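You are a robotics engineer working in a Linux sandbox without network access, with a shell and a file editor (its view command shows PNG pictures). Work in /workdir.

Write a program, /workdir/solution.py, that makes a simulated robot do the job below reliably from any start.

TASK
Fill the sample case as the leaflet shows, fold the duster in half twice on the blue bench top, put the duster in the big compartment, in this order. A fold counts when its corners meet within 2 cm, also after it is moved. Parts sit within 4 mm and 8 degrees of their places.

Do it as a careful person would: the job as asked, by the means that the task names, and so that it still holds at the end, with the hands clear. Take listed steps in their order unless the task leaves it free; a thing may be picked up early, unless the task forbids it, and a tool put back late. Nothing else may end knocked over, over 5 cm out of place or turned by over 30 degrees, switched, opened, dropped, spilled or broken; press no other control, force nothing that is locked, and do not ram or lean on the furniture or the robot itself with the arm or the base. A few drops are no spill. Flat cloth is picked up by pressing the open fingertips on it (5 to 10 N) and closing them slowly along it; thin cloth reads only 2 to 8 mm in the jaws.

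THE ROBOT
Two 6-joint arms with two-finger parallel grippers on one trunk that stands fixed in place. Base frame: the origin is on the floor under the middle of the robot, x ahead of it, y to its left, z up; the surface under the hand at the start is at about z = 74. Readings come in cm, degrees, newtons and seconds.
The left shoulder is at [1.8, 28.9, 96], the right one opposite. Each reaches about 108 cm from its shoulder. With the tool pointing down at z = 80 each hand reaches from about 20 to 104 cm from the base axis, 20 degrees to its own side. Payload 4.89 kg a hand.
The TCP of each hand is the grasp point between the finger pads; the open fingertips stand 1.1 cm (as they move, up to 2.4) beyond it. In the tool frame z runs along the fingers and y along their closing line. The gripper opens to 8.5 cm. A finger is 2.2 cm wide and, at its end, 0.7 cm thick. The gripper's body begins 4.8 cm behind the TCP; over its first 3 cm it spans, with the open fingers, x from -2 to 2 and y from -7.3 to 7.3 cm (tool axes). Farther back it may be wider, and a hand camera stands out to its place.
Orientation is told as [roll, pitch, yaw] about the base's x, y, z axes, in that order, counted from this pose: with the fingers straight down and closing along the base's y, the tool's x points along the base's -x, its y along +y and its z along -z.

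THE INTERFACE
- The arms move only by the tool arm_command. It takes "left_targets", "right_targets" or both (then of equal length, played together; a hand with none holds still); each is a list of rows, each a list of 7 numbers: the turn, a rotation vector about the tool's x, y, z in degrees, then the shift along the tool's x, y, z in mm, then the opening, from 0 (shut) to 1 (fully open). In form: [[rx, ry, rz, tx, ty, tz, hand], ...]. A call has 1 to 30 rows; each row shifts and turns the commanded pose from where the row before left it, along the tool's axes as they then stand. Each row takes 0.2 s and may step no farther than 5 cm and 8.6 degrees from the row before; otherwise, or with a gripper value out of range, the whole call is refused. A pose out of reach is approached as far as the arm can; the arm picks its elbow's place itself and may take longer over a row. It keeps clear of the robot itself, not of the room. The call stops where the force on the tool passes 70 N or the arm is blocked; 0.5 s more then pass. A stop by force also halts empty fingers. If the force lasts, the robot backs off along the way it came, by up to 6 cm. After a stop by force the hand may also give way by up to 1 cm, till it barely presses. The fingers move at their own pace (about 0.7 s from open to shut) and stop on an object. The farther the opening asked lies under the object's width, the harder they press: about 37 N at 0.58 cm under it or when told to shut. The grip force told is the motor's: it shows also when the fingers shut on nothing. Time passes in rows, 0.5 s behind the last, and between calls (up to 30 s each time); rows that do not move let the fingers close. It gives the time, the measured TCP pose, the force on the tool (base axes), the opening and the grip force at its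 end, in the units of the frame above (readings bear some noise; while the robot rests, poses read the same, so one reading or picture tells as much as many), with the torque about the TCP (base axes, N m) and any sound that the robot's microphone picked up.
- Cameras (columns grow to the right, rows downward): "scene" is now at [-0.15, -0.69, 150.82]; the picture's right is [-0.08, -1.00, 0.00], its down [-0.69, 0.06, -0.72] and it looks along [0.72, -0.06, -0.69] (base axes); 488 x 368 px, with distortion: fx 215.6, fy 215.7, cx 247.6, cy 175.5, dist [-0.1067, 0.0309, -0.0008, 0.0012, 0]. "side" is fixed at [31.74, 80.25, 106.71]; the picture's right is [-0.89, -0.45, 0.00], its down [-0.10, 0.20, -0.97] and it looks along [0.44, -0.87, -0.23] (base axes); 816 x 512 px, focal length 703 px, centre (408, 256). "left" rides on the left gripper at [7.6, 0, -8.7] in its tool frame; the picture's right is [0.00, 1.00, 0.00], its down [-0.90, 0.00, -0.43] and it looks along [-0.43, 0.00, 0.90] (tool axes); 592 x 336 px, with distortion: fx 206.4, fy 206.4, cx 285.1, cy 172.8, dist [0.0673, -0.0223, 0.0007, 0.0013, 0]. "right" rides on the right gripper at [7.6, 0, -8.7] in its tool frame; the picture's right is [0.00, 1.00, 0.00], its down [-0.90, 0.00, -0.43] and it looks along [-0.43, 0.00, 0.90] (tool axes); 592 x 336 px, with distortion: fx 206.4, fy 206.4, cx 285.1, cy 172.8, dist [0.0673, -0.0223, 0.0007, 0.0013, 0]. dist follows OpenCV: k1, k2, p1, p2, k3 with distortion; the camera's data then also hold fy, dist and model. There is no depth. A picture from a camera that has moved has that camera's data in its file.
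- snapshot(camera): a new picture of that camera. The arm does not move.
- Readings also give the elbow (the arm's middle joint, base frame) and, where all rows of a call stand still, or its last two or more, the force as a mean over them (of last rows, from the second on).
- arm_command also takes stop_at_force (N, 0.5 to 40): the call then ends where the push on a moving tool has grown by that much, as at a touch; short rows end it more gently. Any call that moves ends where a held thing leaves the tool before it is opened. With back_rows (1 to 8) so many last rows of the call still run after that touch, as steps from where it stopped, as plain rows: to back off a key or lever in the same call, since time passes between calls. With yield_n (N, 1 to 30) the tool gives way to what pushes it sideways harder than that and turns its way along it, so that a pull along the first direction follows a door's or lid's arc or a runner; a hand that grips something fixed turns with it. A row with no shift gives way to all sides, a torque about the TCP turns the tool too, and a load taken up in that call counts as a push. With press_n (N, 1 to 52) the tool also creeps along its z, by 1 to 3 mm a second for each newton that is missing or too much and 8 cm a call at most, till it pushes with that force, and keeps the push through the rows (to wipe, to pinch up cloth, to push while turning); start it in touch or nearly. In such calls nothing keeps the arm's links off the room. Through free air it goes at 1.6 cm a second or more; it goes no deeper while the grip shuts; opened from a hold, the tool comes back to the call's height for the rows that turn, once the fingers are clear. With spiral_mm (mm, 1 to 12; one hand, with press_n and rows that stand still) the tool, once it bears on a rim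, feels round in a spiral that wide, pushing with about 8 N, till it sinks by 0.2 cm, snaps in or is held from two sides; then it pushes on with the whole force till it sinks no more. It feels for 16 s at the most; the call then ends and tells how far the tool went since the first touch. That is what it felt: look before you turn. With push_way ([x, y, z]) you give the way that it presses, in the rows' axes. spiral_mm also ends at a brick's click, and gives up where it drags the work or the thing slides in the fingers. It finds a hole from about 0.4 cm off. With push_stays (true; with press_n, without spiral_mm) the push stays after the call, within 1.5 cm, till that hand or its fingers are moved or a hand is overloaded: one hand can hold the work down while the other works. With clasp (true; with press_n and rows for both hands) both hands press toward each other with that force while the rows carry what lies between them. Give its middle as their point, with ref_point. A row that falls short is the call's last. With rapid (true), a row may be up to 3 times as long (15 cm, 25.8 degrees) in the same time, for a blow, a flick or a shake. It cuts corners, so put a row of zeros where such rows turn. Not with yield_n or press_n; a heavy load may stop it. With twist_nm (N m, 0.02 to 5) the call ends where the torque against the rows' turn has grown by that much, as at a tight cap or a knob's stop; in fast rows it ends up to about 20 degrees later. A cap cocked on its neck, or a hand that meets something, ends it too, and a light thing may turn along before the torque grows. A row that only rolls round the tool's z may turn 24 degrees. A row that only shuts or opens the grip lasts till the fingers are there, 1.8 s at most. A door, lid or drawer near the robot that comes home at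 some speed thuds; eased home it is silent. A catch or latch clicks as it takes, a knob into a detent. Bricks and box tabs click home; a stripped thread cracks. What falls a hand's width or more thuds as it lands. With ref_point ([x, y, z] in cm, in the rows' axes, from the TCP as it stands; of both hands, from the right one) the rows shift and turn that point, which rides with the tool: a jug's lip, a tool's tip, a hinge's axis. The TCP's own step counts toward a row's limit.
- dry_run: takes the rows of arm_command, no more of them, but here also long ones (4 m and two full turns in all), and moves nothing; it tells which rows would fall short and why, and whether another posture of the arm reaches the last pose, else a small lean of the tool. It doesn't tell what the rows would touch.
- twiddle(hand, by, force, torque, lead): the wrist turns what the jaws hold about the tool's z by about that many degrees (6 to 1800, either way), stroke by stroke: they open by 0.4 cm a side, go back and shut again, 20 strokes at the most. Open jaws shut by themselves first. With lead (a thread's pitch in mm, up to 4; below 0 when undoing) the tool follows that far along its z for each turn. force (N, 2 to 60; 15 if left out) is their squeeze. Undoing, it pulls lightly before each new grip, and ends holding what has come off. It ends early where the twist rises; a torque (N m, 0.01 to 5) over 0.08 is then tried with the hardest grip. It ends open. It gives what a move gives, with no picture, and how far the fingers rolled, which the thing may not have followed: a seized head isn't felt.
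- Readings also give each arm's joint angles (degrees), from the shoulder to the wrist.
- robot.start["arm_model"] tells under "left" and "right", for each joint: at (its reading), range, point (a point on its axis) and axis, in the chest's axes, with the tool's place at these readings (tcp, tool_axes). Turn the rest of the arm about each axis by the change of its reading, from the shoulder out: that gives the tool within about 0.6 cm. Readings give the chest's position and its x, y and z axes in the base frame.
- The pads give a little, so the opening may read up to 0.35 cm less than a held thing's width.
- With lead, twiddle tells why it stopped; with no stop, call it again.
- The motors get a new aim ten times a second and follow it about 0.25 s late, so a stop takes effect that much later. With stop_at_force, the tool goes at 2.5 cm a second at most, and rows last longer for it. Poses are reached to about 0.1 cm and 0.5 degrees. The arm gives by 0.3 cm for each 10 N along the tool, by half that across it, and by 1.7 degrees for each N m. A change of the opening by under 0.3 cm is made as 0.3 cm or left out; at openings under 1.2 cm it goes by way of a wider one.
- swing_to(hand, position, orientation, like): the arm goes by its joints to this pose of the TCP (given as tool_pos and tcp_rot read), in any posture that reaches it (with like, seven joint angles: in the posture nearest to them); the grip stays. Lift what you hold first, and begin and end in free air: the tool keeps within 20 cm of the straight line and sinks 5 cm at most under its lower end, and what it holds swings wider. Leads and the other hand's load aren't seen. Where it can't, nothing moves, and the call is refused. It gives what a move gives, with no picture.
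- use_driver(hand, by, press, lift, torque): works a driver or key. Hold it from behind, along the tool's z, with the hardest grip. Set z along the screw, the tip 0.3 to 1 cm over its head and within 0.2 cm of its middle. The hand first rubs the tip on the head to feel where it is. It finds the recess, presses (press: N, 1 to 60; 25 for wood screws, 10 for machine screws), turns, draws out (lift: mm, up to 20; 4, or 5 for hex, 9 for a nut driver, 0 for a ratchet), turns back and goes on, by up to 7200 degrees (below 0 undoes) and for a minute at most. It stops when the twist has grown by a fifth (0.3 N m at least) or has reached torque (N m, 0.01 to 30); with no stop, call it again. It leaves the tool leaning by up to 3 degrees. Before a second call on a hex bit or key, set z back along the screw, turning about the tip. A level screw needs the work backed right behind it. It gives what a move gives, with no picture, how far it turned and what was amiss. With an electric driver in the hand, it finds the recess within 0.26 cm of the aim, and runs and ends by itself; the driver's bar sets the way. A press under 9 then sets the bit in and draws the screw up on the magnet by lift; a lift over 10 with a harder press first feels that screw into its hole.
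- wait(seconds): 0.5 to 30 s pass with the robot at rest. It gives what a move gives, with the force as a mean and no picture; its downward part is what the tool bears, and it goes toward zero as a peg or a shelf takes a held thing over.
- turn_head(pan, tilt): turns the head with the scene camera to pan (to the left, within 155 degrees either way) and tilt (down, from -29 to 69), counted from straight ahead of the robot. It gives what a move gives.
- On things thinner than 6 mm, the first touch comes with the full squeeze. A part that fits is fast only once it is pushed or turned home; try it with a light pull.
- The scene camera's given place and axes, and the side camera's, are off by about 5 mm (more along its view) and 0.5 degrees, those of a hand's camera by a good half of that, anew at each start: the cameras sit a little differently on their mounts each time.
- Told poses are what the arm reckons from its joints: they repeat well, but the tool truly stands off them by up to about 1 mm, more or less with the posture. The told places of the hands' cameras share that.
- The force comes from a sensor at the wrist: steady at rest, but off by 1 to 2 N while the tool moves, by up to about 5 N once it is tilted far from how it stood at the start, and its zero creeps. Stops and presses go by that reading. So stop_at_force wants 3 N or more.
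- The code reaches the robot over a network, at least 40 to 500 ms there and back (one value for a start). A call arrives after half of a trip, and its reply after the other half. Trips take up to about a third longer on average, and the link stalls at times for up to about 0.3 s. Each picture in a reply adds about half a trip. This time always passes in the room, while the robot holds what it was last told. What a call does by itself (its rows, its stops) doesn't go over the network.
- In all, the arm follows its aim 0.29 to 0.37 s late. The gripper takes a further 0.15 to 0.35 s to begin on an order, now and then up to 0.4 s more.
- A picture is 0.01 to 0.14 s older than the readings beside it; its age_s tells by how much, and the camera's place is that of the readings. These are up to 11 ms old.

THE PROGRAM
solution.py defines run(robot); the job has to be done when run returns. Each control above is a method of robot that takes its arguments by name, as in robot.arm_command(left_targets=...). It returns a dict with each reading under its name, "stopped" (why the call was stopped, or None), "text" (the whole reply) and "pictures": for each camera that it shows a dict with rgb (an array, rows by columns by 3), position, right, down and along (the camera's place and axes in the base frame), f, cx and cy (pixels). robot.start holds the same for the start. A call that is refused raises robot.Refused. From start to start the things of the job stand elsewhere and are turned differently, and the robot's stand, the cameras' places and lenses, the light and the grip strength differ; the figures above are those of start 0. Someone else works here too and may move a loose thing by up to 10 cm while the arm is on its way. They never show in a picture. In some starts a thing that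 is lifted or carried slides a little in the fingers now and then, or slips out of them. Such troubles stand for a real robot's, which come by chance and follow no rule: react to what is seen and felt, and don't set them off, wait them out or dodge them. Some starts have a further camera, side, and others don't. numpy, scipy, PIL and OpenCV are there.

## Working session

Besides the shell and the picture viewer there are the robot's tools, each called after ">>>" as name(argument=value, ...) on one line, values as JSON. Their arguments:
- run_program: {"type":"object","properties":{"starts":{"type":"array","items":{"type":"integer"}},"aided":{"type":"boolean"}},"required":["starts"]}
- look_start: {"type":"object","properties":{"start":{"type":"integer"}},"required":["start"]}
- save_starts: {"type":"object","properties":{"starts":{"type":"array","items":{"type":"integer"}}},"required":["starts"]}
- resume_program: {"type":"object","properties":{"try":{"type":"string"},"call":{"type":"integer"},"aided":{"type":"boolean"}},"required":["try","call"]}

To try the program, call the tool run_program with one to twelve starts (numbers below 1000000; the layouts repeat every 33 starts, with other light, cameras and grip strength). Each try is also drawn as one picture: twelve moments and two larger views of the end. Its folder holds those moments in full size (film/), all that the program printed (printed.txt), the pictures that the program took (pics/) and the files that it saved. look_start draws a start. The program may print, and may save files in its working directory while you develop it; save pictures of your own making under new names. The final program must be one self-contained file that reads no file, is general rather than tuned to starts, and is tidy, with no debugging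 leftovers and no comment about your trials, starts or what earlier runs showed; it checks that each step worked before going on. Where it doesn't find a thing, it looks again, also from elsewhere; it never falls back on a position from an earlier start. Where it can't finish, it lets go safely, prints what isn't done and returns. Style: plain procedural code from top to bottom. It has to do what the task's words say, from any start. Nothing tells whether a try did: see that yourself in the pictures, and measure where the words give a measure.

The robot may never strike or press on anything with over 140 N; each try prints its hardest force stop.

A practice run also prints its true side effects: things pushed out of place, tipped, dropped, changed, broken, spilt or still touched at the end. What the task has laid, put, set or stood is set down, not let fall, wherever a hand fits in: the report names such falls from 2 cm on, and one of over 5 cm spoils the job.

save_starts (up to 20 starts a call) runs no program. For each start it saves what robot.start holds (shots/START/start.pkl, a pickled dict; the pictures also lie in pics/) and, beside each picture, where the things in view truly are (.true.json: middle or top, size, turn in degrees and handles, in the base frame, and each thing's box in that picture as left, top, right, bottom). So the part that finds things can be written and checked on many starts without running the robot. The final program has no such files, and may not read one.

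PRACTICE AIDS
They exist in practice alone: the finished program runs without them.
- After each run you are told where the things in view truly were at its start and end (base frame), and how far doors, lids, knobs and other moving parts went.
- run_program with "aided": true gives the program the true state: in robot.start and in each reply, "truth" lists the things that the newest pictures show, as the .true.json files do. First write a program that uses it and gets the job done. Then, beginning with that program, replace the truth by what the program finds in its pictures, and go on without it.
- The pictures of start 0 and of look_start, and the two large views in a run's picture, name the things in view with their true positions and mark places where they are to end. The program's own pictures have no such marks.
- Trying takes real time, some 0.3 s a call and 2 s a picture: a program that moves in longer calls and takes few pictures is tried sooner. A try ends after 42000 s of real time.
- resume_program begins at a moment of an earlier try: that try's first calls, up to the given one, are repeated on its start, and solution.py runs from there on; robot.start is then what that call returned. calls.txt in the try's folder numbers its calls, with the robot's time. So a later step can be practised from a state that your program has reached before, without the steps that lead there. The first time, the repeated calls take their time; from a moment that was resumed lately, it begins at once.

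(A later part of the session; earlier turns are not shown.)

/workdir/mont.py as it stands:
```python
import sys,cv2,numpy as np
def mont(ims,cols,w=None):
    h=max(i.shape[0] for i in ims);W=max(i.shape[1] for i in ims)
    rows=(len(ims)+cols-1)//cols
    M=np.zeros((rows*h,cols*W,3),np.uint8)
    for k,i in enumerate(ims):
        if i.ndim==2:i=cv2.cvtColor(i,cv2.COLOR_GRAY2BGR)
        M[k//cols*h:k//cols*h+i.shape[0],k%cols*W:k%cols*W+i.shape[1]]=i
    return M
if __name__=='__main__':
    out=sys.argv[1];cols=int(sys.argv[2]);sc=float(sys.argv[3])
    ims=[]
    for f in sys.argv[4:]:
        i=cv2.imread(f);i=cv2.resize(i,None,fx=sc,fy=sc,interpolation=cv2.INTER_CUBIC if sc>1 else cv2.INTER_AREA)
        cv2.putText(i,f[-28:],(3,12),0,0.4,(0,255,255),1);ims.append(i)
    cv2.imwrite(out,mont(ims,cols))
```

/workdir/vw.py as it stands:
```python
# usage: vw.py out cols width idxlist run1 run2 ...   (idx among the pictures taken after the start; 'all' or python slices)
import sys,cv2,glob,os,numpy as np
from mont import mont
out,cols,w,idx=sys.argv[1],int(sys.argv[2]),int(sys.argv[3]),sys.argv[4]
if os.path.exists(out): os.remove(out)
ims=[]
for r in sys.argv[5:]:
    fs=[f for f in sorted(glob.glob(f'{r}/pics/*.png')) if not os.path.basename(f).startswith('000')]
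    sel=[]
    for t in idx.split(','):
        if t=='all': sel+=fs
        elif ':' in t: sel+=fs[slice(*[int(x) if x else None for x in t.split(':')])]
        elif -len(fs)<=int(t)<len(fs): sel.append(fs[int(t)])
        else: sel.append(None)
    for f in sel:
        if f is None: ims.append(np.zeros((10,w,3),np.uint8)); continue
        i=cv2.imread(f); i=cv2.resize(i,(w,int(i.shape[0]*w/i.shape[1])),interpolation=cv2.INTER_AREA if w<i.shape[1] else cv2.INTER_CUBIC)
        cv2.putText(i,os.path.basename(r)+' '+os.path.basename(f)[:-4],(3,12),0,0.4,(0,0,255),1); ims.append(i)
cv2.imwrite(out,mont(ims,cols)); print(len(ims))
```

>>> run_program(starts=[3,4,5,12,20,18,7,21], aided=true)

```text
start 3: the program ran to its end; ended at 29 s after 14 calls; force stops 0; side effects: sc cloth is still touched; picture: runs/007_start3/film.png
truly, at the start (base frame, cm): sample case middle [83.3, 12.6, 75.1], turned -93.0 degrees; neon sample middle [85.8, -15.9, 74.8], turned -173.0 degrees; neon sample middle [70.5, -18.9, 74.8], turned 154.0 degrees; neon sample middle [64.4, -6.1, 74.8], turned -92.0 degrees; neon sample middle [83.0, -24.7, 74.8], turned -101.0 degrees; neon sample middle [67.6, -30.8, 74.8], turned 65.0 degrees; neon sample middle [71.5, -39.5, 74.8], turned 4.0 degrees; neon sample middle [74.0, -8.4, 74.8], turned -96.0 degrees; neon sample middle [78.2, -28.4, 74.8], turned -88.0 degrees; remote middle [93.4, -17.0, 74.8], turned 14.0 degrees; battery pack middle [88.1, -32.9, 75.1], turned 134.0 degrees; duster middle [77.5, 35.8, 75.7], its own corners [[72.0, 44.6, 74.7], [77.5, 39.4, 74.1], [86.7, 32.3, 74.1], [81.7, 45.0, 74.3]], 25% lying open; blue bench top top [94.0, 20.0, 74.0], turned -90.0 degrees; big compartment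 top [77.5, 16.9, 74.5], turned -93.0 degrees
truly, at the end (base frame, cm): sample case middle [83.3, 12.6, 75.1], turned -93.0 degrees; neon sample middle [85.8, -15.9, 74.8], turned -173.0 degrees; neon sample middle [70.5, -18.9, 74.8], turned 154.0 degrees; neon sample middle [64.4, -6.1, 74.8], turned -92.0 degrees; neon sample middle [83.0, -24.7, 74.8], turned -101.0 degrees; neon sample middle [67.6, -30.8, 74.8], turned 65.0 degrees; neon sample middle [71.5, -39.5, 74.8], turned 4.0 degrees; neon sample middle [74.0, -8.4, 74.8], turned -96.0 degrees; neon sample middle [78.2, -28.4, 74.8], turned -88.0 degrees; remote middle [93.4, -17.0, 74.8], turned 14.0 degrees; battery pack middle [88.1, -32.9, 75.1], turned 134.0 degrees; duster middle [70.8, 27.7, 104.2], its own corners [[68.4, 30.4, 119.9], [71.7, 33.3, 104.6], [72.2, 21.7, 86.8], [69.5, 27.2, 93.6]], 10% lying open; blue bench top top [94.0, 20.0, 74.0], turned -90.0 degrees; big compartment top [77.5, 16.9, 74.5], turned -93.0 degrees

start 4: the program ran to its end; ended at 28 s after 14 calls; force stops 0; side effects: none; picture: runs/007_start4/film.png
truly, at the start (base frame, cm): sample case middle [79.9, 1.5, 75.1], turned 82.0 degrees; neon sample middle [79.0, -20.0, 74.8], turned -79.0 degrees; neon sample middle [65.3, -30.4, 74.8], turned -87.0 degrees; neon sample middle [72.6, -25.0, 74.8], turned 96.0 degrees; neon sample middle [77.4, -42.8, 74.8], turned -88.0 degrees; neon sample middle [64.5, -39.6, 74.8], turned -57.0 degrees; neon sample middle [73.6, -33.4, 74.8], turned 157.0 degrees; neon sample middle [95.9, -20.1, 74.8], turned 42.0 degrees; neon sample middle [63.5, -23.4, 74.8], turned 179.0 degrees; remote middle [86.8, -33.4, 74.8], turned -107.0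 degrees; battery pack middle [103.0, -29.0, 75.1], turned -63.0 degrees; duster middle [77.2, 32.3, 75.7], its own corners [[69.1, 39.5, 75.6], [76.3, 36.0, 74.1], [87.4, 28.3, 74.6], [77.7, 42.0, 74.1]], 27% lying open; blue bench top top [94.0, 10.0, 74.0], turned -90.0 degrees; big compartment top [85.3, -3.3, 74.5], turned 82.0 degrees
truly, at the end (base frame, cm): sample case middle [79.9, 1.5, 75.1], turned 82.0 degrees; neon sample middle [79.0, -20.0, 74.8], turned -79.0 degrees; neon sample middle [65.3, -30.4, 74.8], turned -87.0 degrees; neon sample middle [72.6, -25.0, 74.8], turned 96.0 degrees; neon sample middle [77.4, -42.8, 74.8], turned -88.0 degrees; neon sample middle [64.5, -39.6, 74.8], turned -57.0 degrees; neon sample middle [73.6, -33.4, 74.8], turned 157.0 degrees; neon sample middle [95.9, -20.1, 74.8], turned 42.0 degrees; neon sample middle [63.5, -23.4, 74.8], turned 179.0 degrees; remote middle [86.8, -33.4, 74.8], turned -107.0 degrees; battery pack middle [103.0, -29.0, 75.1], turned -63.0 degrees; duster middle [76.9, 32.6, 75.4], its own corners [[68.8, 39.1, 75.6], [76.0, 36.3, 74.1], [87.4, 28.3, 74.5], [78.1, 42.2, 74.1]], 29% lying open; blue bench top top [94.0, 10.0, 74.0], turned -90.0 degrees; big compartment top [85.3, -3.3, 74.5], turned 82.0 degrees

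start 5: the program ran to its end; ended at 21 s after 14 calls; force stops 0; side effects: sc cloth is still touched; picture: runs/007_start5/film.png
truly, at the start (base frame, cm): sample case middle [78.0, 2.9, 75.1], turned -86.0 degrees; neon sample middle [71.9, -24.4, 74.8], turned -72.0 degrees; neon sample middle [88.1, -46.4, 74.8], turned -58.0 degrees; neon sample middle [63.5, -20.3, 74.8], turned -156.0 degrees; neon sample middle [76.8, -29.8, 74.8], turned -72.0 degrees; neon sample middle [64.3, -30.9, 74.8], turned -163.0 degrees; neon sample middle [79.3, -35.8, 74.8], turned 69.0 degrees; neon sample middle [87.9, -28.6, 74.8], turned -64.0 degrees; neon sample middle [67.3, -48.1, 74.8], turned -146.0 degrees; remote middle [87.2, -18.5, 74.8], turned 50.0 degrees; battery pack middle [95.8, -25.2, 75.1], turned -92.0 degrees; duster middle [83.7, 26.8, 76.1], its own corners [[78.2, 35.7, 74.2], [83.5, 29.1, 74.1], [92.3, 24.4, 74.1], [81.3, 33.5, 76.3]], 20% lying open; blue bench top top [94.0, 10.0, 74.0], turned -90.0 degrees; big compartment top [71.7, 6.4, 74.5], turned -86.0 degrees
truly, at the end (base frame, cm): sample case middle [78.0, 2.9, 75.1], turned -86.0 degrees; neon sample middle [71.9, -24.4, 74.8], turned -72.0 degrees; neon sample middle [88.1, -46.4, 74.8], turned -58.0 degrees; neon sample middle [63.5, -20.3, 74.8], turned -156.0 degrees; neon sample middle [76.8, -29.8, 74.8], turned -72.0 degrees; neon sample middle [64.3, -30.9, 74.8], turned -163.0 degrees; neon sample middle [79.3, -35.8, 74.8], turned 69.0 degrees; neon sample middle [87.9, -28.6, 74.8], turned -64.0 degrees; neon sample middle [67.3, -48.1, 74.8], turned -146.0 degrees; remote middle [87.2, -18.5, 74.8], turned 50.0 degrees; battery pack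 middle [95.8, -25.2, 75.1], turned -92.0 degrees; duster middle [71.0, 30.2, 100.1], its own corners [[69.5, 30.7, 119.3], [66.0, 27.7, 96.1], [70.7, 36.5, 81.2], [68.2, 28.2, 92.6]], 10% lying open; blue bench top top [94.0, 10.0, 74.0], turned -90.0 degrees; big compartment top [71.7, 6.4, 74.5], turned -86.0 degrees

start 12: the program ran to its end; ended at 29 s after 14 calls; force stops 0; side effects: sc cloth is still touched; picture: runs/007_start12/film.png
truly, at the start (base frame, cm): sample case middle [81.0, 3.4, 75.1], turned -5.0 degrees; neon sample middle [66.9, -18.8, 74.8], turned 92.0 degrees; neon sample middle [66.1, -45.4, 74.8], turned -161.0 degrees; neon sample middle [66.3, -33.3, 74.8], turned -6.0 degrees; neon sample middle [85.8, -41.5, 74.8], turned -104.0 degrees; neon sample middle [75.1, -32.0, 74.8], turned 142.0 degrees; neon sample middle [86.1, -31.3, 74.8], turned 66.0 degrees; neon sample middle [97.5, -21.1, 74.8], turned -3.0 degrees; neon sample middle [64.1, -24.5, 74.8], turned -104.0 degrees; remote middle [75.0, -43.0, 74.8], turned 41.0 degrees; battery pack middle [82.7, -21.8, 75.1], turned -33.0 degrees; duster middle [86.8, 34.9, 75.6], its own corners [[79.2, 43.0, 74.3], [85.4, 37.3, 74.1], [95.7, 32.3, 74.1], [89.3, 44.6, 74.1]], 28% lying open; blue bench top top [94.0, 10.0, 74.0], turned -90.0 degrees; big compartment top [76.5, -2.3, 74.5], turned -5.0 degrees
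truly, at the end (base frame, cm): sample case middle [81.0, 3.4, 75.1], turned -5.0 degrees; neon sample middle [66.9, -18.8, 74.8], turned 92.0 degrees; neon sample middle [66.1, -45.4, 74.8], turned -161.0 degrees; neon sample middle [66.3, -33.3, 74.8], turned -6.0 degrees; neon sample middle [85.8, -41.5, 74.8], turned -104.0 degrees; neon sample middle [75.1, -32.0, 74.8], turned 142.0 degrees; neon sample middle [86.1, -31.3, 74.8], turned 66.0 degrees; neon sample middle [97.5, -21.1, 74.8], turned -3.0 degrees; neon sample middle [64.1, -24.5, 74.8], turned -104.0 degrees; remote middle [75.0, -43.0, 74.8], turned 41.0 degrees; battery pack middle [82.7, -21.8, 75.1], turned -33.0 degrees; duster middle [70.5, 26.1, 106.1], its own corners [[69.6, 29.7, 117.4], [68.5, 29.4, 103.2], [67.3, 22.9, 89.4], [72.5, 23.4, 95.4]], 12% lying open; blue bench top top [94.0, 10.0, 74.0], turned -90.0 degrees; big compartment top [76.5, -2.3, 74.5], turned -5.0 degrees

start 20: the program ran to its end; ended at 32 s after 14 calls; force stops 0; side effects: sc cloth is still touched; picture: runs/007_start20/film.png
truly, at the start (base frame, cm): sample case middle [80.4, -29.0, 75.1], turned -89.0 degrees; neon sample middle [88.8, -74.4, 74.8], turned -93.0 degrees; neon sample middle [66.7, -76.5, 74.8], turned -91.0 degrees; neon sample middle [77.1, -62.3, 74.8], turned 44.0 degrees; neon sample middle [68.5, -63.1, 74.8], turned 54.0 degrees; neon sample middle [66.8, -47.3, 74.8], turned -72.0 degrees; neon sample middle [85.5, -66.6, 74.8], turned 23.0 degrees; neon sample middle [76.7, -54.7, 74.8], turned -86.0 degrees; neon sample middle [62.2, -61.8, 74.8], turned 1.0 degrees; remote middle [95.6, -52.9, 74.8], turned -114.0 degrees; battery pack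 middle [99.0, -61.4, 75.1], turned 155.0 degrees; duster middle [76.4, 4.1, 75.7], its own corners [[69.4, 11.2, 75.6], [75.1, 6.9, 74.1], [87.8, 3.4, 74.6], [71.8, 8.8, 76.1]], 21% lying open; blue bench top top [94.0, -20.0, 74.0], turned -90.0 degrees; big compartment top [74.3, -25.1, 74.5], turned -89.0 degrees
truly, at the end (base frame, cm): sample case middle [80.4, -29.0, 75.1], turned -89.0 degrees; neon sample middle [88.8, -74.4, 74.8], turned -93.0 degrees; neon sample middle [66.7, -76.5, 74.8], turned -91.0 degrees; neon sample middle [77.1, -62.3, 74.8], turned 44.0 degrees; neon sample middle [68.5, -63.1, 74.8], turned 54.0 degrees; neon sample middle [66.8, -47.3, 74.8], turned -72.0 degrees; neon sample middle [85.5, -66.6, 74.8], turned 23.0 degrees; neon sample middle [76.7, -54.7, 74.8], turned -86.0 degrees; neon sample middle [62.2, -61.8, 74.8], turned 1.0 degrees; remote middle [95.6, -52.9, 74.8], turned -114.0 degrees; battery pack middle [99.0, -61.4, 75.1], turned 155.0 degrees; duster middle [70.3, 31.5, 98.5], its own corners [[69.0, 33.5, 79.3], [69.4, 35.1, 93.9], [69.3, 30.0, 119.3], [77.1, 27.4, 91.9]], 11% lying open; blue bench top top [94.0, -20.0, 74.0], turned -90.0 degrees; big compartment top [74.3, -25.1, 74.5], turned -89.0 degrees

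start 18: the program ran to its end; ended at 29 s after 14 calls; force stops 0; side effects: none; picture: runs/007_start18/film.png
truly, at the start (base frame, cm): sample case middle [80.9, -7.4, 75.1], turned -93.0 degrees; neon sample middle [80.9, -34.5, 74.8], turned -97.0 degrees; neon sample middle [69.0, -33.2, 74.8], turned 55.0 degrees; neon sample middle [65.9, -27.6, 74.8], turned -93.0 degrees; neon sample middle [78.3, -31.0, 74.8], turned 94.0 degrees; neon sample middle [73.8, -46.2, 74.8], turned -62.0 degrees; neon sample middle [73.6, -40.3, 74.8], turned -81.0 degrees; neon sample middle [83.5, -38.9, 74.8], turned 90.0 degrees; neon sample middle [63.9, -40.5, 74.8], turned 68.0 degrees; remote middle [104.7, -37.0, 74.8], turned -145.0 degrees; battery pack middle [88.8, -31.2, 75.1], turned -161.0 degrees; duster middle [81.7, 28.1, 76.2], its own corners [[76.3, 36.5, 76.5], [82.4, 32.1, 74.1], [92.0, 23.4, 74.1], [79.5, 34.5, 77.9]], 21% lying open; blue bench top top [94.0, 5.0, 74.0], turned -90.0 degrees; big compartment top [75.1, -3.1, 74.5], turned -93.0 degrees
truly, at the end (base frame, cm): sample case middle [80.9, -7.4, 75.1], turned -93.0 degrees; neon sample middle [80.9, -34.5, 74.8], turned -97.0 degrees; neon sample middle [69.0, -33.2, 74.8], turned 55.0 degrees; neon sample middle [65.9, -27.6, 74.8], turned -93.0 degrees; neon sample middle [78.3, -31.0, 74.8], turned 94.0 degrees; neon sample middle [73.8, -46.2, 74.8], turned -62.0 degrees; neon sample middle [73.6, -40.3, 74.8], turned -81.0 degrees; neon sample middle [83.5, -38.9, 74.8], turned 90.0 degrees; neon sample middle [63.9, -40.5, 74.8], turned 68.0 degrees; remote middle [104.7, -37.0, 74.8], turned -145.0 degrees; battery pack middle [88.8, -31.2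, 75.1], turned -161.0 degrees; duster middle [81.3, 28.8, 75.6], its own corners [[75.1, 35.7, 75.1], [81.9, 32.9, 74.1], [92.4, 23.0, 74.4], [78.9, 35.5, 75.8]], 22% lying open; blue bench top top [94.0, 5.0, 74.0], turned -90.0 degrees; big compartment top [75.1, -3.1, 74.5], turned -93.0 degrees

start 7: the program ran to its end; ended at 34 s after 14 calls; force stops 0; side effects: none; picture: runs/007_start7/film.png
truly, at the start (base frame, cm): sample case middle [80.0, -8.9, 75.1], turned 107.0 degrees; neon sample middle [96.4, -42.1, 74.8], turned -30.0 degrees; neon sample middle [62.4, -32.9, 74.8], turned 162.0 degrees; neon sample middle [88.6, -55.9, 74.8], turned 107.0 degrees; neon sample middle [70.6, -40.1, 74.8], turned -109.0 degrees; neon sample middle [79.6, -45.7, 74.8], turned -98.0 degrees; neon sample middle [89.6, -41.1, 74.8], turned -164.0 degrees; neon sample middle [78.7, -52.9, 74.8], turned 11.0 degrees; neon sample middle [68.1, -55.3, 74.8], turned -171.0 degrees; remote middle [81.8, -35.6, 74.8], turned -4.0 degrees; battery pack middle [69.9, -46.4, 75.1], turned -44.0 degrees; duster middle [81.5, 26.0, 75.7], its own corners [[75.8, 35.0, 76.0], [80.5, 27.7, 74.1], [90.8, 21.4, 74.7], [82.2, 34.7, 74.1]], 24% lying open; blue bench top top [94.0, 0.0, 74.0], turned -90.0 degrees; big compartment top [86.9, -11.0, 74.5], turned 107.0 degrees
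truly, at the end (base frame, cm): sample case middle [80.0, -8.9, 75.1], turned 107.0 degrees; neon sample middle [96.4, -42.1, 74.8], turned -30.0 degrees; neon sample middle [62.4, -32.9, 74.8], turned 162.0 degrees; neon sample middle [88.6, -55.9, 74.8], turned 107.0 degrees; neon sample middle [70.6, -40.1, 74.8], turned -109.0 degrees; neon sample middle [79.6, -45.7, 74.8], turned -98.0 degrees; neon sample middle [89.6, -41.1, 74.8], turned -164.0 degrees; neon sample middle [78.7, -52.9, 74.8], turned 11.0 degrees; neon sample middle [68.1, -55.3, 74.8], turned -171.0 degrees; remote middle [81.8, -35.6, 74.8], turned -4.0 degrees; battery pack middle [69.9, -46.4, 75.1], turned -44.0 degrees; duster middle [81.3, 26.6, 75.4], its own corners [[75.0, 34.9, 75.4], [80.1, 28.5, 74.1], [90.8, 21.5, 74.8], [82.2, 34.7, 74.1]], 26% lying open; blue bench top top [94.0, 0.0, 74.0], turned -90.0 degrees; big compartment top [86.9, -11.0, 74.5], turned 107.0 degrees

start 21: the program ran to its end; ended at 22 s after 14 calls; force stops 0; side effects: sc cloth is still touched; picture: runs/007_start21/film.png
truly, at the start (base frame, cm): sample case middle [78.7, 8.3, 75.1], turned -100.0 degrees; neon sample middle [71.8, -26.3, 74.8], turned 49.0 degrees; neon sample middle [81.2, -15.2, 74.8], turned 103.0 degrees; neon sample middle [99.3, -17.9, 74.8], turned 174.0 degrees; neon sample middle [95.4, -38.1, 74.8], turned -49.0 degrees; neon sample middle [64.1, -20.7, 74.8], turned -172.0 degrees; neon sample middle [77.5, -43.6, 74.8], turned 19.0 degrees; neon sample middle [66.3, -35.7, 74.8], turned -96.0 degrees; neon sample middle [85.2, -32.2, 74.8], turned -97.0 degrees; remote middle [83.3, -23.7, 74.8], turned -82.0 degrees; battery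 pack middle [95.6, -27.8, 75.1], turned 107.0 degrees; duster middle [87.2, 33.9, 75.7], its own corners [[77.5, 39.4, 77.1], [85.0, 35.3, 74.1], [93.9, 36.2, 74.1], [85.7, 43.3, 74.1]], 28% lying open; blue bench top top [94.0, 15.0, 74.0], turned -90.0 degrees; big compartment top [73.5, 13.2, 74.5], turned -100.0 degrees
truly, at the end (base frame, cm): sample case middle [78.7, 8.3, 75.1], turned -100.0 degrees; neon sample middle [71.8, -26.3, 74.8], turned 49.0 degrees; neon sample middle [81.2, -15.2, 74.8], turned 103.0 degrees; neon sample middle [99.3, -17.9, 74.8], turned 174.0 degrees; neon sample middle [95.4, -38.1, 74.8], turned -49.0 degrees; neon sample middle [64.1, -20.7, 74.8], turned -172.0 degrees; neon sample middle [77.5, -43.6, 74.8], turned 19.0 degrees; neon sample middle [66.3, -35.7, 74.8], turned -96.0 degrees; neon sample middle [85.2, -32.2, 74.8], turned -97.0 degrees; remote middle [83.3, -23.7, 74.8], turned -82.0 degrees; battery pack middle [95.6, -27.8, 75.1], turned 107.0 degrees; duster middle [70.1, 30.8, 98.5], its own corners [[69.2, 29.2, 119.4], [67.0, 32.9, 93.3], [65.6, 27.3, 79.5], [69.7, 27.5, 91.1]], 10% lying open; blue bench top top [94.0, 15.0, 74.0], turned -90.0 degrees; big compartment top [73.5, 13.2, 74.5], turned -100.0 degrees
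```

```bash
cd /workdir; for s in 3 4 5 12 20 18 7 21; do echo == $s; grep -h "^corner\|^pinched\|^hang" runs/007_start$s/log.txt | sed 's/, /,/g' | cut -c1-200; done; python3 vw.py tmp/a.png 4 400 0,1 runs/007_start{4,18,7,5};  python3 vw.py tmp/b.png 5 380 all runs/007_start{3,5,20,21}; python3 -c "
import cv2;from mont import mont
a=cv2.imread('tmp/a.png');b=cv2.imread('tmp/b.png');import numpy as np
a=cv2.copyMakeBorder(a,0,0,0,b.shape[1]-a.shape[1],0);cv2.imwrite('tmp/a.png',np.vstack([a,b]))"
```

```text
== 3
corner 0 0.21 4 1.5
pinched gap 0.31 rel [[0.3,0.2,-0.6],[4.3,-3.7,-2.6],[13.6,-11.3,-2.6],[8.1,1.5,-2.6]] tip in tool [-0.3,-0.1,0.6] real 185
hang gap 0.28 rel [[0.3,-0.2,-0.5],[4.1,-0.1,-15.8],[-5.6,-1.1,-34.9],[-1.7,-4.5,-28.3]] tip in tool [-0.3,-0.2,0.5] real 305
== 4
corner 0 0.19 3 1.0
pinched gap 0.0 rel [[-0.1,-0.2,-2.5],[5.8,-3.0,-2.6],[17.2,-11.0,-2.3],[7.9,2.9,-2.7]] tip in tool [0.2,0.0,2.5] real 180
hang gap 0.0 rel [[0.6,9.2,-44.1],[7.8,6.4,-45.6],[19.2,-1.6,-45.2],[9.9,12.3,-45.6]] tip in tool [-1.0,9.1,44.1] real 225
== 5
corner 0 0.25 4 1.0
pinched gap 0.84 rel [[0.5,0.3,-1.8],[3.8,-5.2,-2.6],[13.5,-10.6,-2.6],[1.5,-0.4,-2.3]] tip in tool [-0.5,-0.1,1.8] real 110
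hang gap 0.29 rel [[0.6,-0.0,-1.7],[5.9,-7.0,-26.6],[-4.9,3.5,-40.5],[-1.3,-0.9,-29.2]] tip in tool [-0.6,-0.1,1.7] real 211
== 12
corner 0 0.22 3.5 2.5
pinched gap 0.25 rel [[-1.1,1.1,-2.6],[3.1,-3.9,-2.8],[14.3,-9.3,-2.8],[8.4,3.3,-2.7]] tip in tool [-0.3,1.6,2.6] real 124
hang gap 0.25 rel [[0.0,1.6,-2.8],[-2.7,4.5,-17.2],[-5.3,-0.5,-32.2],[-0.3,-5.1,-26.3]] tip in tool [-0.0,1.6,2.8] real 282
== 20
corner 2 0.14 4 1.5
pinched gap 0.21 rel [[-17.0,8.0,-1.0],[-11.3,3.6,-2.4],[0.0,-0.1,-1.5],[-14.5,5.7,-0.5]] tip in tool [-0.1,0.0,1.5] real 162
hang gap 0.21 rel [[2.0,-0.6,-42.0],[0.3,4.4,-27.2],[-0.0,0.0,-1.5],[-3.6,-4.8,-29.8]] tip in tool [0.0,0.0,1.5] real 298
== 18
corner 0 0.15 3 1.0
pinched gap 0.0 rel [[-0.6,-0.7,-2.5],[4.7,-3.0,-2.7],[15.1,-12.9,-2.4],[1.5,-0.4,-1.3]] tip in tool [1.0,0.1,2.5] real 190
hang gap 0.0 rel [[6.9,5.7,-44.8],[13.7,2.9,-45.8],[24.2,-7.0,-45.5],[10.7,5.5,-44.1]] tip in tool [-7.0,5.6,44.7] real 242
== 7
corner 0 0.18 4 1.0
pinched gap 0.0 rel [[-0.3,-0.2,-2.4],[3.6,-5.8,-2.6],[14.2,-12.8,-1.9],[5.6,0.4,-2.6]] tip in tool [0.3,0.0,2.4] real 206
hang gap 0.0 rel [[6.8,4.9,-44.4],[11.9,-1.5,-45.7],[22.6,-8.5,-45.0],[14.0,4.7,-45.7]] tip in tool [-7.2,5.0,44.3] real 285
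== 21
corner 0 0.2 3 1.5
pinched gap 0.17 rel [[-0.1,-0.7,-1.4],[5.3,-3.5,-2.6],[14.8,-3.0,-2.6],[6.5,4.6,-2.6]] tip in tool [0.8,0.0,1.4] real 99
hang gap 0.17 rel [[-0.9,0.0,-1.4],[2.0,3.7,-27.4],[-2.1,3.4,-41.8],[-2.5,0.3,-30.2]] tip in tool [0.9,0.0,1.4] real 198
8
20
```

View /workdir/tmp/a.png

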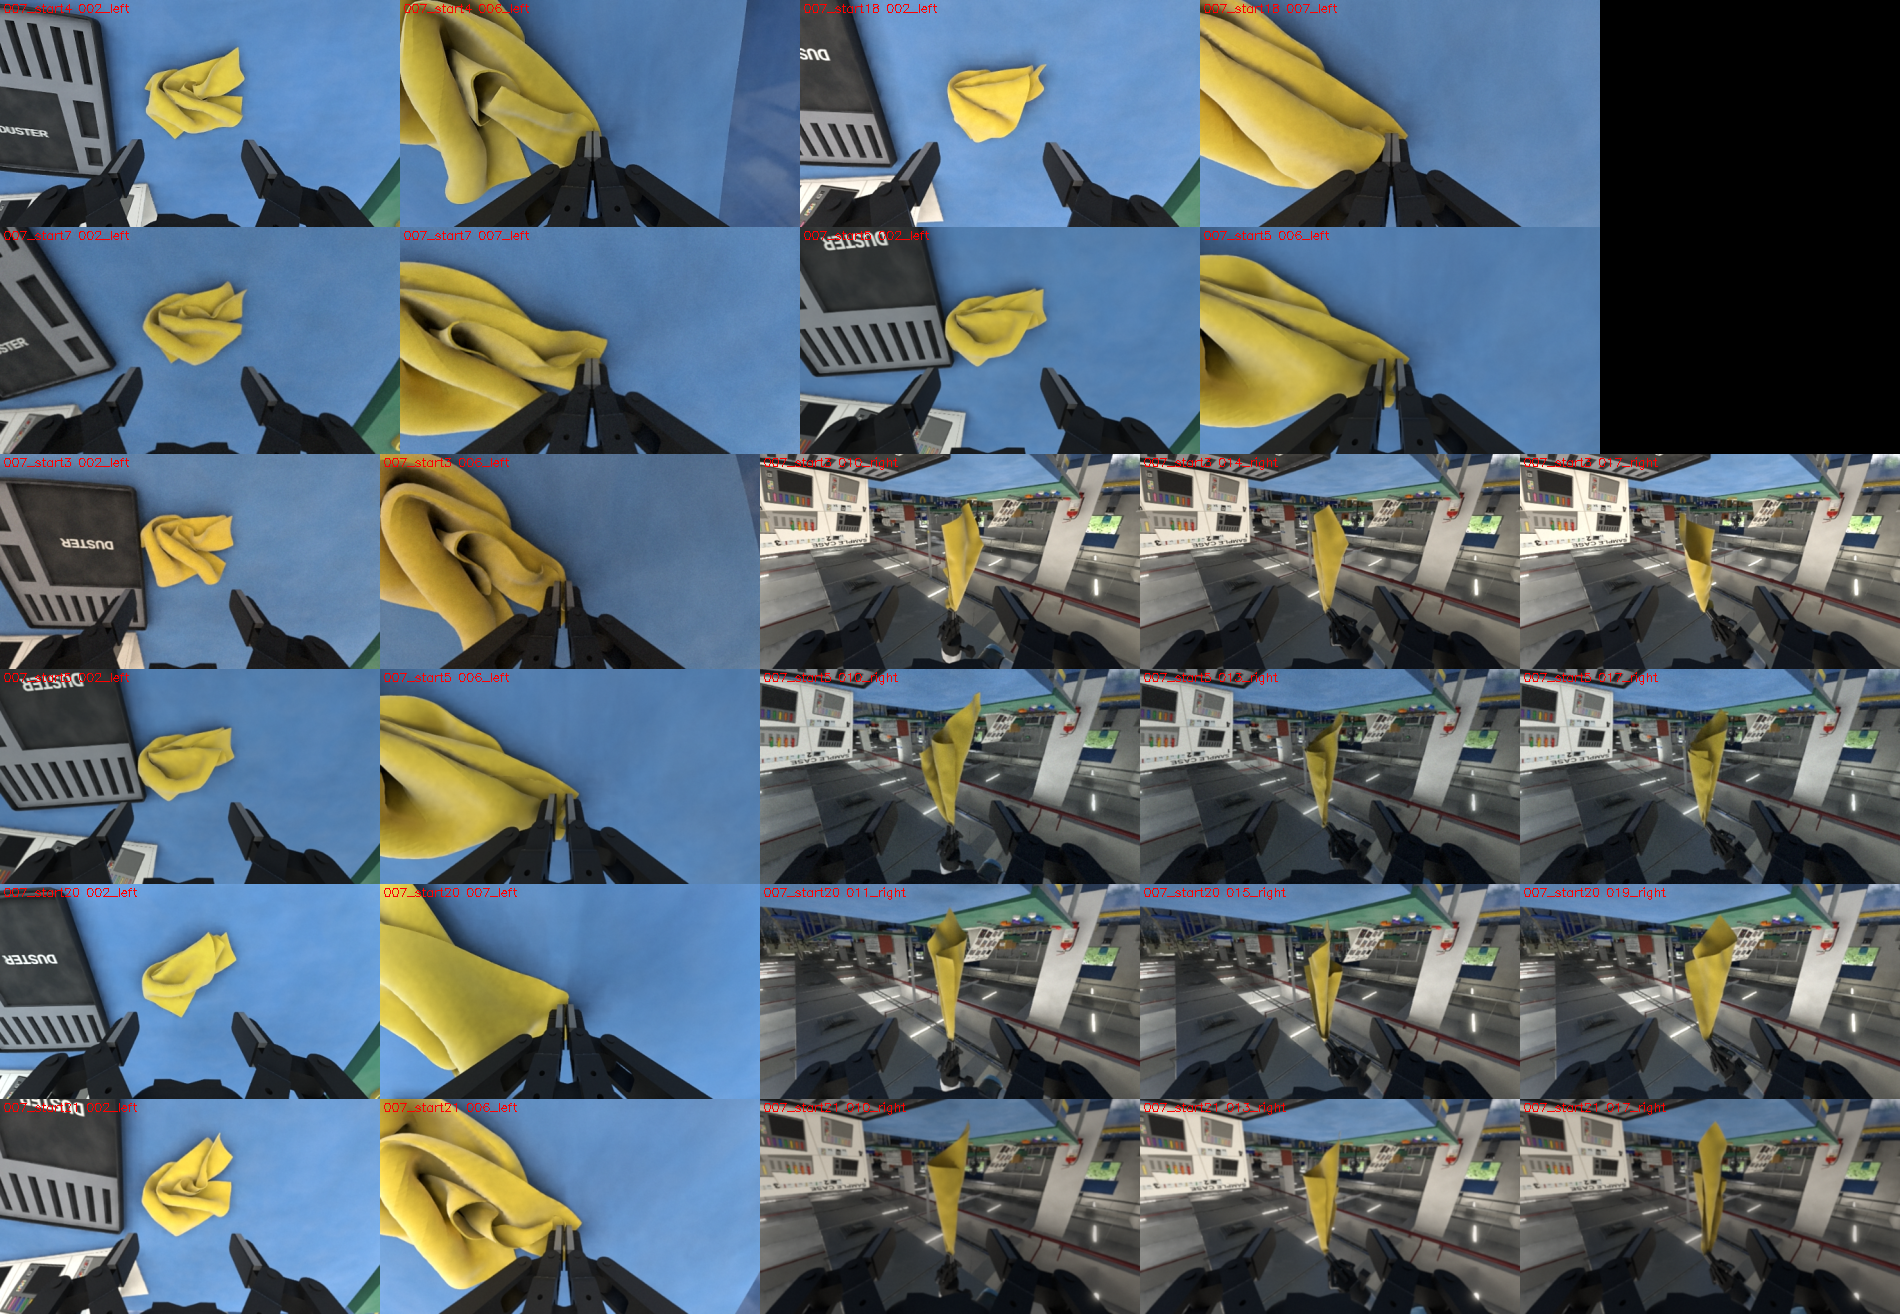

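```bash
cd /workdir; ls; ls dev runs; cat dev/core.py
```

```text
dev
mont.py
pics
runs
shots
solution.py
start0
summ.py
tmp
vw.py
dev:
base0.py
cl0.py
core.py
dbg.py
e1.py
e2.py
e3.py
e4.py
e5.py
t_kin.py

runs:
003_start0
004_start0
004_start1
004_start3
004_start4
005_start1
005_start12
005_start13
005_start4
005_start5
005_start9
006_start16
006_start18
006_start20
006_start7
007_start12
007_start18
007_start20
007_start21
007_start3
007_start4
007_start5
007_start7
import cv2
import numpy as np
from scipy.spatial.transform import Rotation

# Lengths are in cm and angles in degrees, all in the base frame.
HANDS = ('left', 'right')
SIDE = {'left': 1.0, 'right': -1.0}
OTHER = {'left': 'right', 'right': 'left'}
DOWN = np.diag([-1.0, 1.0, -1.0])
JAWS = 8.5

state = {}


# ---------------------------------------------------------------- geometry

def unit(v):
    v = np.asarray(v, float)
    return v / max(np.linalg.norm(v), 1e-9)


def heading(degrees):
    return np.array([np.cos(np.radians(degrees)), np.sin(np.radians(degrees))])


def bearing(v):
    return float(np.degrees(np.arctan2(v[1], v[0])))


def across(v):
    return np.array([-v[1], v[0]])


def wrap(angle, period=360.0):
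    return (angle + period / 2) % period - period / 2


def pose(xy, z, yaw=0.0, lean=(0.0, 0.0)):
    """A tool pose: x, y, z, yaw, and the degrees by which the fingers lean toward +x and +y."""
    return np.array([xy[0], xy[1], z, yaw, lean[0], lean[1]], float)


def axes(q):
    lean = Rotation.from_rotvec([q[5], -q[4], 0.0], degrees=True)
    return (lean * Rotation.from_euler('z', q[3], degrees=True)).as_matrix() @ DOWN


def shoulder(hand):
    return np.array([6.0, 42.0 * SIDE[hand], 96.0])


def posture(hand, q):
    """The arm's span from shoulder to wrist, the bearing of its plane, and its last two joint angles."""
    R = axes(q)
    wrist = q[:3] - 24.2 * R[:, 2] - shoulder(hand)
    offset = -13.4 * SIDE[hand]
    plane = bearing(wrist) - np.degrees(np.arcsin(np.clip(offset / np.hypot(*wrist[:2]), -1, 1)))
    normal = np.append(across(heading(plane)), 0.0)
    link = unit(np.cross(R[:, 2], normal))
    span = np.linalg.norm(wrist - 10.0 * link - offset * normal)
    bend = np.degrees(np.arccos(np.clip(R[:, 2] @ normal, -1, 1)))
    roll = np.degrees(np.arctan2(R[:, 1] @ link, -R[:, 0] @ link))
    return span, plane, bend, roll


def reachable(hand, q, span=80.6):
    got, _, bend, roll = posture(hand, q)
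    return 25.0 < got < span and 20.0 < bend < 160.0 and abs(roll) < 160.0


def unwound(hand, q):
    """The same pose with its yaw counted so that the wrist gets there without meeting its stop."""
    q = q.copy()
    _, plane, _, roll = posture(hand, q)
    q[3] = plane - roll + wrap(q[3] - plane + roll)
    return q


# ---------------------------------------------------------------- moving

def call(name, **arguments):
    reply = getattr(state['robot'], name)(**arguments)
    state['now'] = {**state['now'], **reply}
    return reply


def where(hand):
    now = state['now']
    R = Rotation.from_euler('xyz', now[hand + '_tcp_rot'], degrees=True).as_matrix() @ DOWN
    lean = unit(R[:2, 2]) * np.degrees(np.arccos(np.clip(-R[2, 2], -1, 1)))
    upright = axes(pose((0, 0), 0, 0, lean)) @ DOWN
    yaw = bearing(-(upright.T @ R)[:, 0])
    position = now[hand + '_tool_pos']
    return unwound(hand, pose(position[:2], position[2], yaw, lean))


def gap(hand):
    return state['now'][hand + '_finger_gap']


def row(a, b, opening):
    Ra = axes(a)
    turn = Rotation.from_matrix(Ra.T @ axes(b)).as_rotvec(degrees=True)
    return [float(v) for v in (*turn, *(Ra.T @ (b[:3] - a[:3]) * 10), np.clip(opening / JAWS, 0, 1))]


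def move(paths, opening=None, step=4.8, **options):
    """Takes each hand of paths through its list of poses, the hands in step. Returns why it stopped, if it did."""
    if opening is not None:
        state['opening'].update({hand: opening for hand in paths})
    last = {hand: where(hand) for hand in paths}
    rows = {hand: [] for hand in paths}
    for goals in zip(*paths.values()):
        goals = {hand: unwound(hand, q) for hand, q in zip(paths, goals)}
        count = 1
        for hand, q in goals.items():
            change = q - last[hand]
            turn = np.hypot(change[3], np.linalg.norm(change[4:])) + 0.25 * np.linalg.norm(change[4:])
            count = max(count, int(np.ceil(max(np.linalg.norm(change[:3]) / step, turn / 8.2))))
        for hand, q in goals.items():
            way = np.linspace(last[hand], q, count + 1)
            rows[hand] += [row(a, b, state['opening'][hand]) for a, b in zip(way, way[1:])]
        last = goals
    for first in range(0, len(next(iter(rows.values()))), 30):
        reply = call('arm_command', **{hand + '_targets': rows[hand][first:first + 30] for hand in rows}, **options)
        if reply['stopped']:
            return reply['stopped']
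    return None


def go(hand, *path, **options):
    return move({hand: path}, **options)


def jaws(hands, *openings, **options):
    """Works the fingers through these openings while the hands stay."""
    for hand in hands:
        state['opening'][hand] = openings[-1]
    rows = [[0.0] * 6 + [float(np.clip(o / JAWS, 0, 1))] for o in openings]
    return call('arm_command', **{hand + '_targets': rows for hand in hands}, **options)['stopped']


def shifted(q, dx=0.0, dy=0.0, dz=0.0):
    return q + [dx, dy, dz, 0, 0, 0]


def at_height(q, z):
    return pose(q, z, q[3], q[4:])


def leaning(hand, xy, z, yaw, least=0.0):
    """The pose at this place that leans outward just as far as the arm's reach asks."""
    outward = unit(np.asarray(xy[:2]) - shoulder(hand)[:2])
    for lean in np.arange(least, 56.0, 2.5):
        q = pose(xy, z, yaw, outward * lean)
        if reachable(hand, q):
            break
    return q


# ---------------------------------------------------------------- seeing

def snapshot(camera):
    return call('snapshot', camera=camera)['pictures'][camera]


def project(picture, points):
    """Pixels of points in a picture; far outside it for points that the camera does not face."""
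    rel = np.asarray(points, float) - picture['position']
    depth = rel @ picture['along']
    x, y = (rel @ picture[k] / np.maximum(depth, 1e-3) for k in ('right', 'down'))
    r2 = x * x + y * y
    k1, k2, p1, p2, k3 = picture.get('dist', (0, 0, 0, 0, 0))
    radial = 1 + r2 * (k1 + r2 * (k2 + r2 * k3))
    u = (x * radial + 2 * p1 * x * y + p2 * (r2 + 2 * x * x)) * picture['f'] + picture['cx']
    v = (y * radial + 2 * p2 * x * y + p1 * (r2 + 2 * y * y)) * picture.get('fy', picture['f']) + picture['cy']
    return np.where(((depth > 0.5) & (r2 < 3.2))[..., None], np.stack([u, v], -1), -1e4)


def unproject(picture, pixels, z):
    """Where the rays through these pixels meet the level z."""
    K = np.array([[picture['f'], 0, picture['cx']], [0, picture.get('fy', picture['f']), picture['cy']], [0, 0, 1.0]])
    flat = cv2.undistortPointsIter(np.asarray(pixels, float).reshape(-1, 1, 2), K,
                                   np.asarray(picture.get('dist', np.zeros(5)), float), None, None,
                                   (cv2.TERM_CRITERIA_COUNT, 20, 0)).reshape(-1, 2)
    rays = flat[:, :1] * picture['right'] + flat[:, 1:] * picture['down'] + picture['along']
    return (picture['position'] + rays * ((z - picture['position'][2]) / np.minimum(rays[:, 2:], -1e-3)))[:, :2]


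def plan_view(picture, image, origin, size, cell, z):
    """An image from this picture's camera, redrawn on the level z: x runs down the rows, y along the columns."""
    x, y = np.meshgrid(*(origin[k] + cell * np.arange(int(size[k] / cell)) for k in (0, 1)), indexing='ij')
    uv = project(picture, np.stack([x, y, np.full_like(x, z)], -1)).astype(np.float32)
    return cv2.remap(image, uv[..., 0], uv[..., 1], cv2.INTER_LINEAR, borderValue=0)
```

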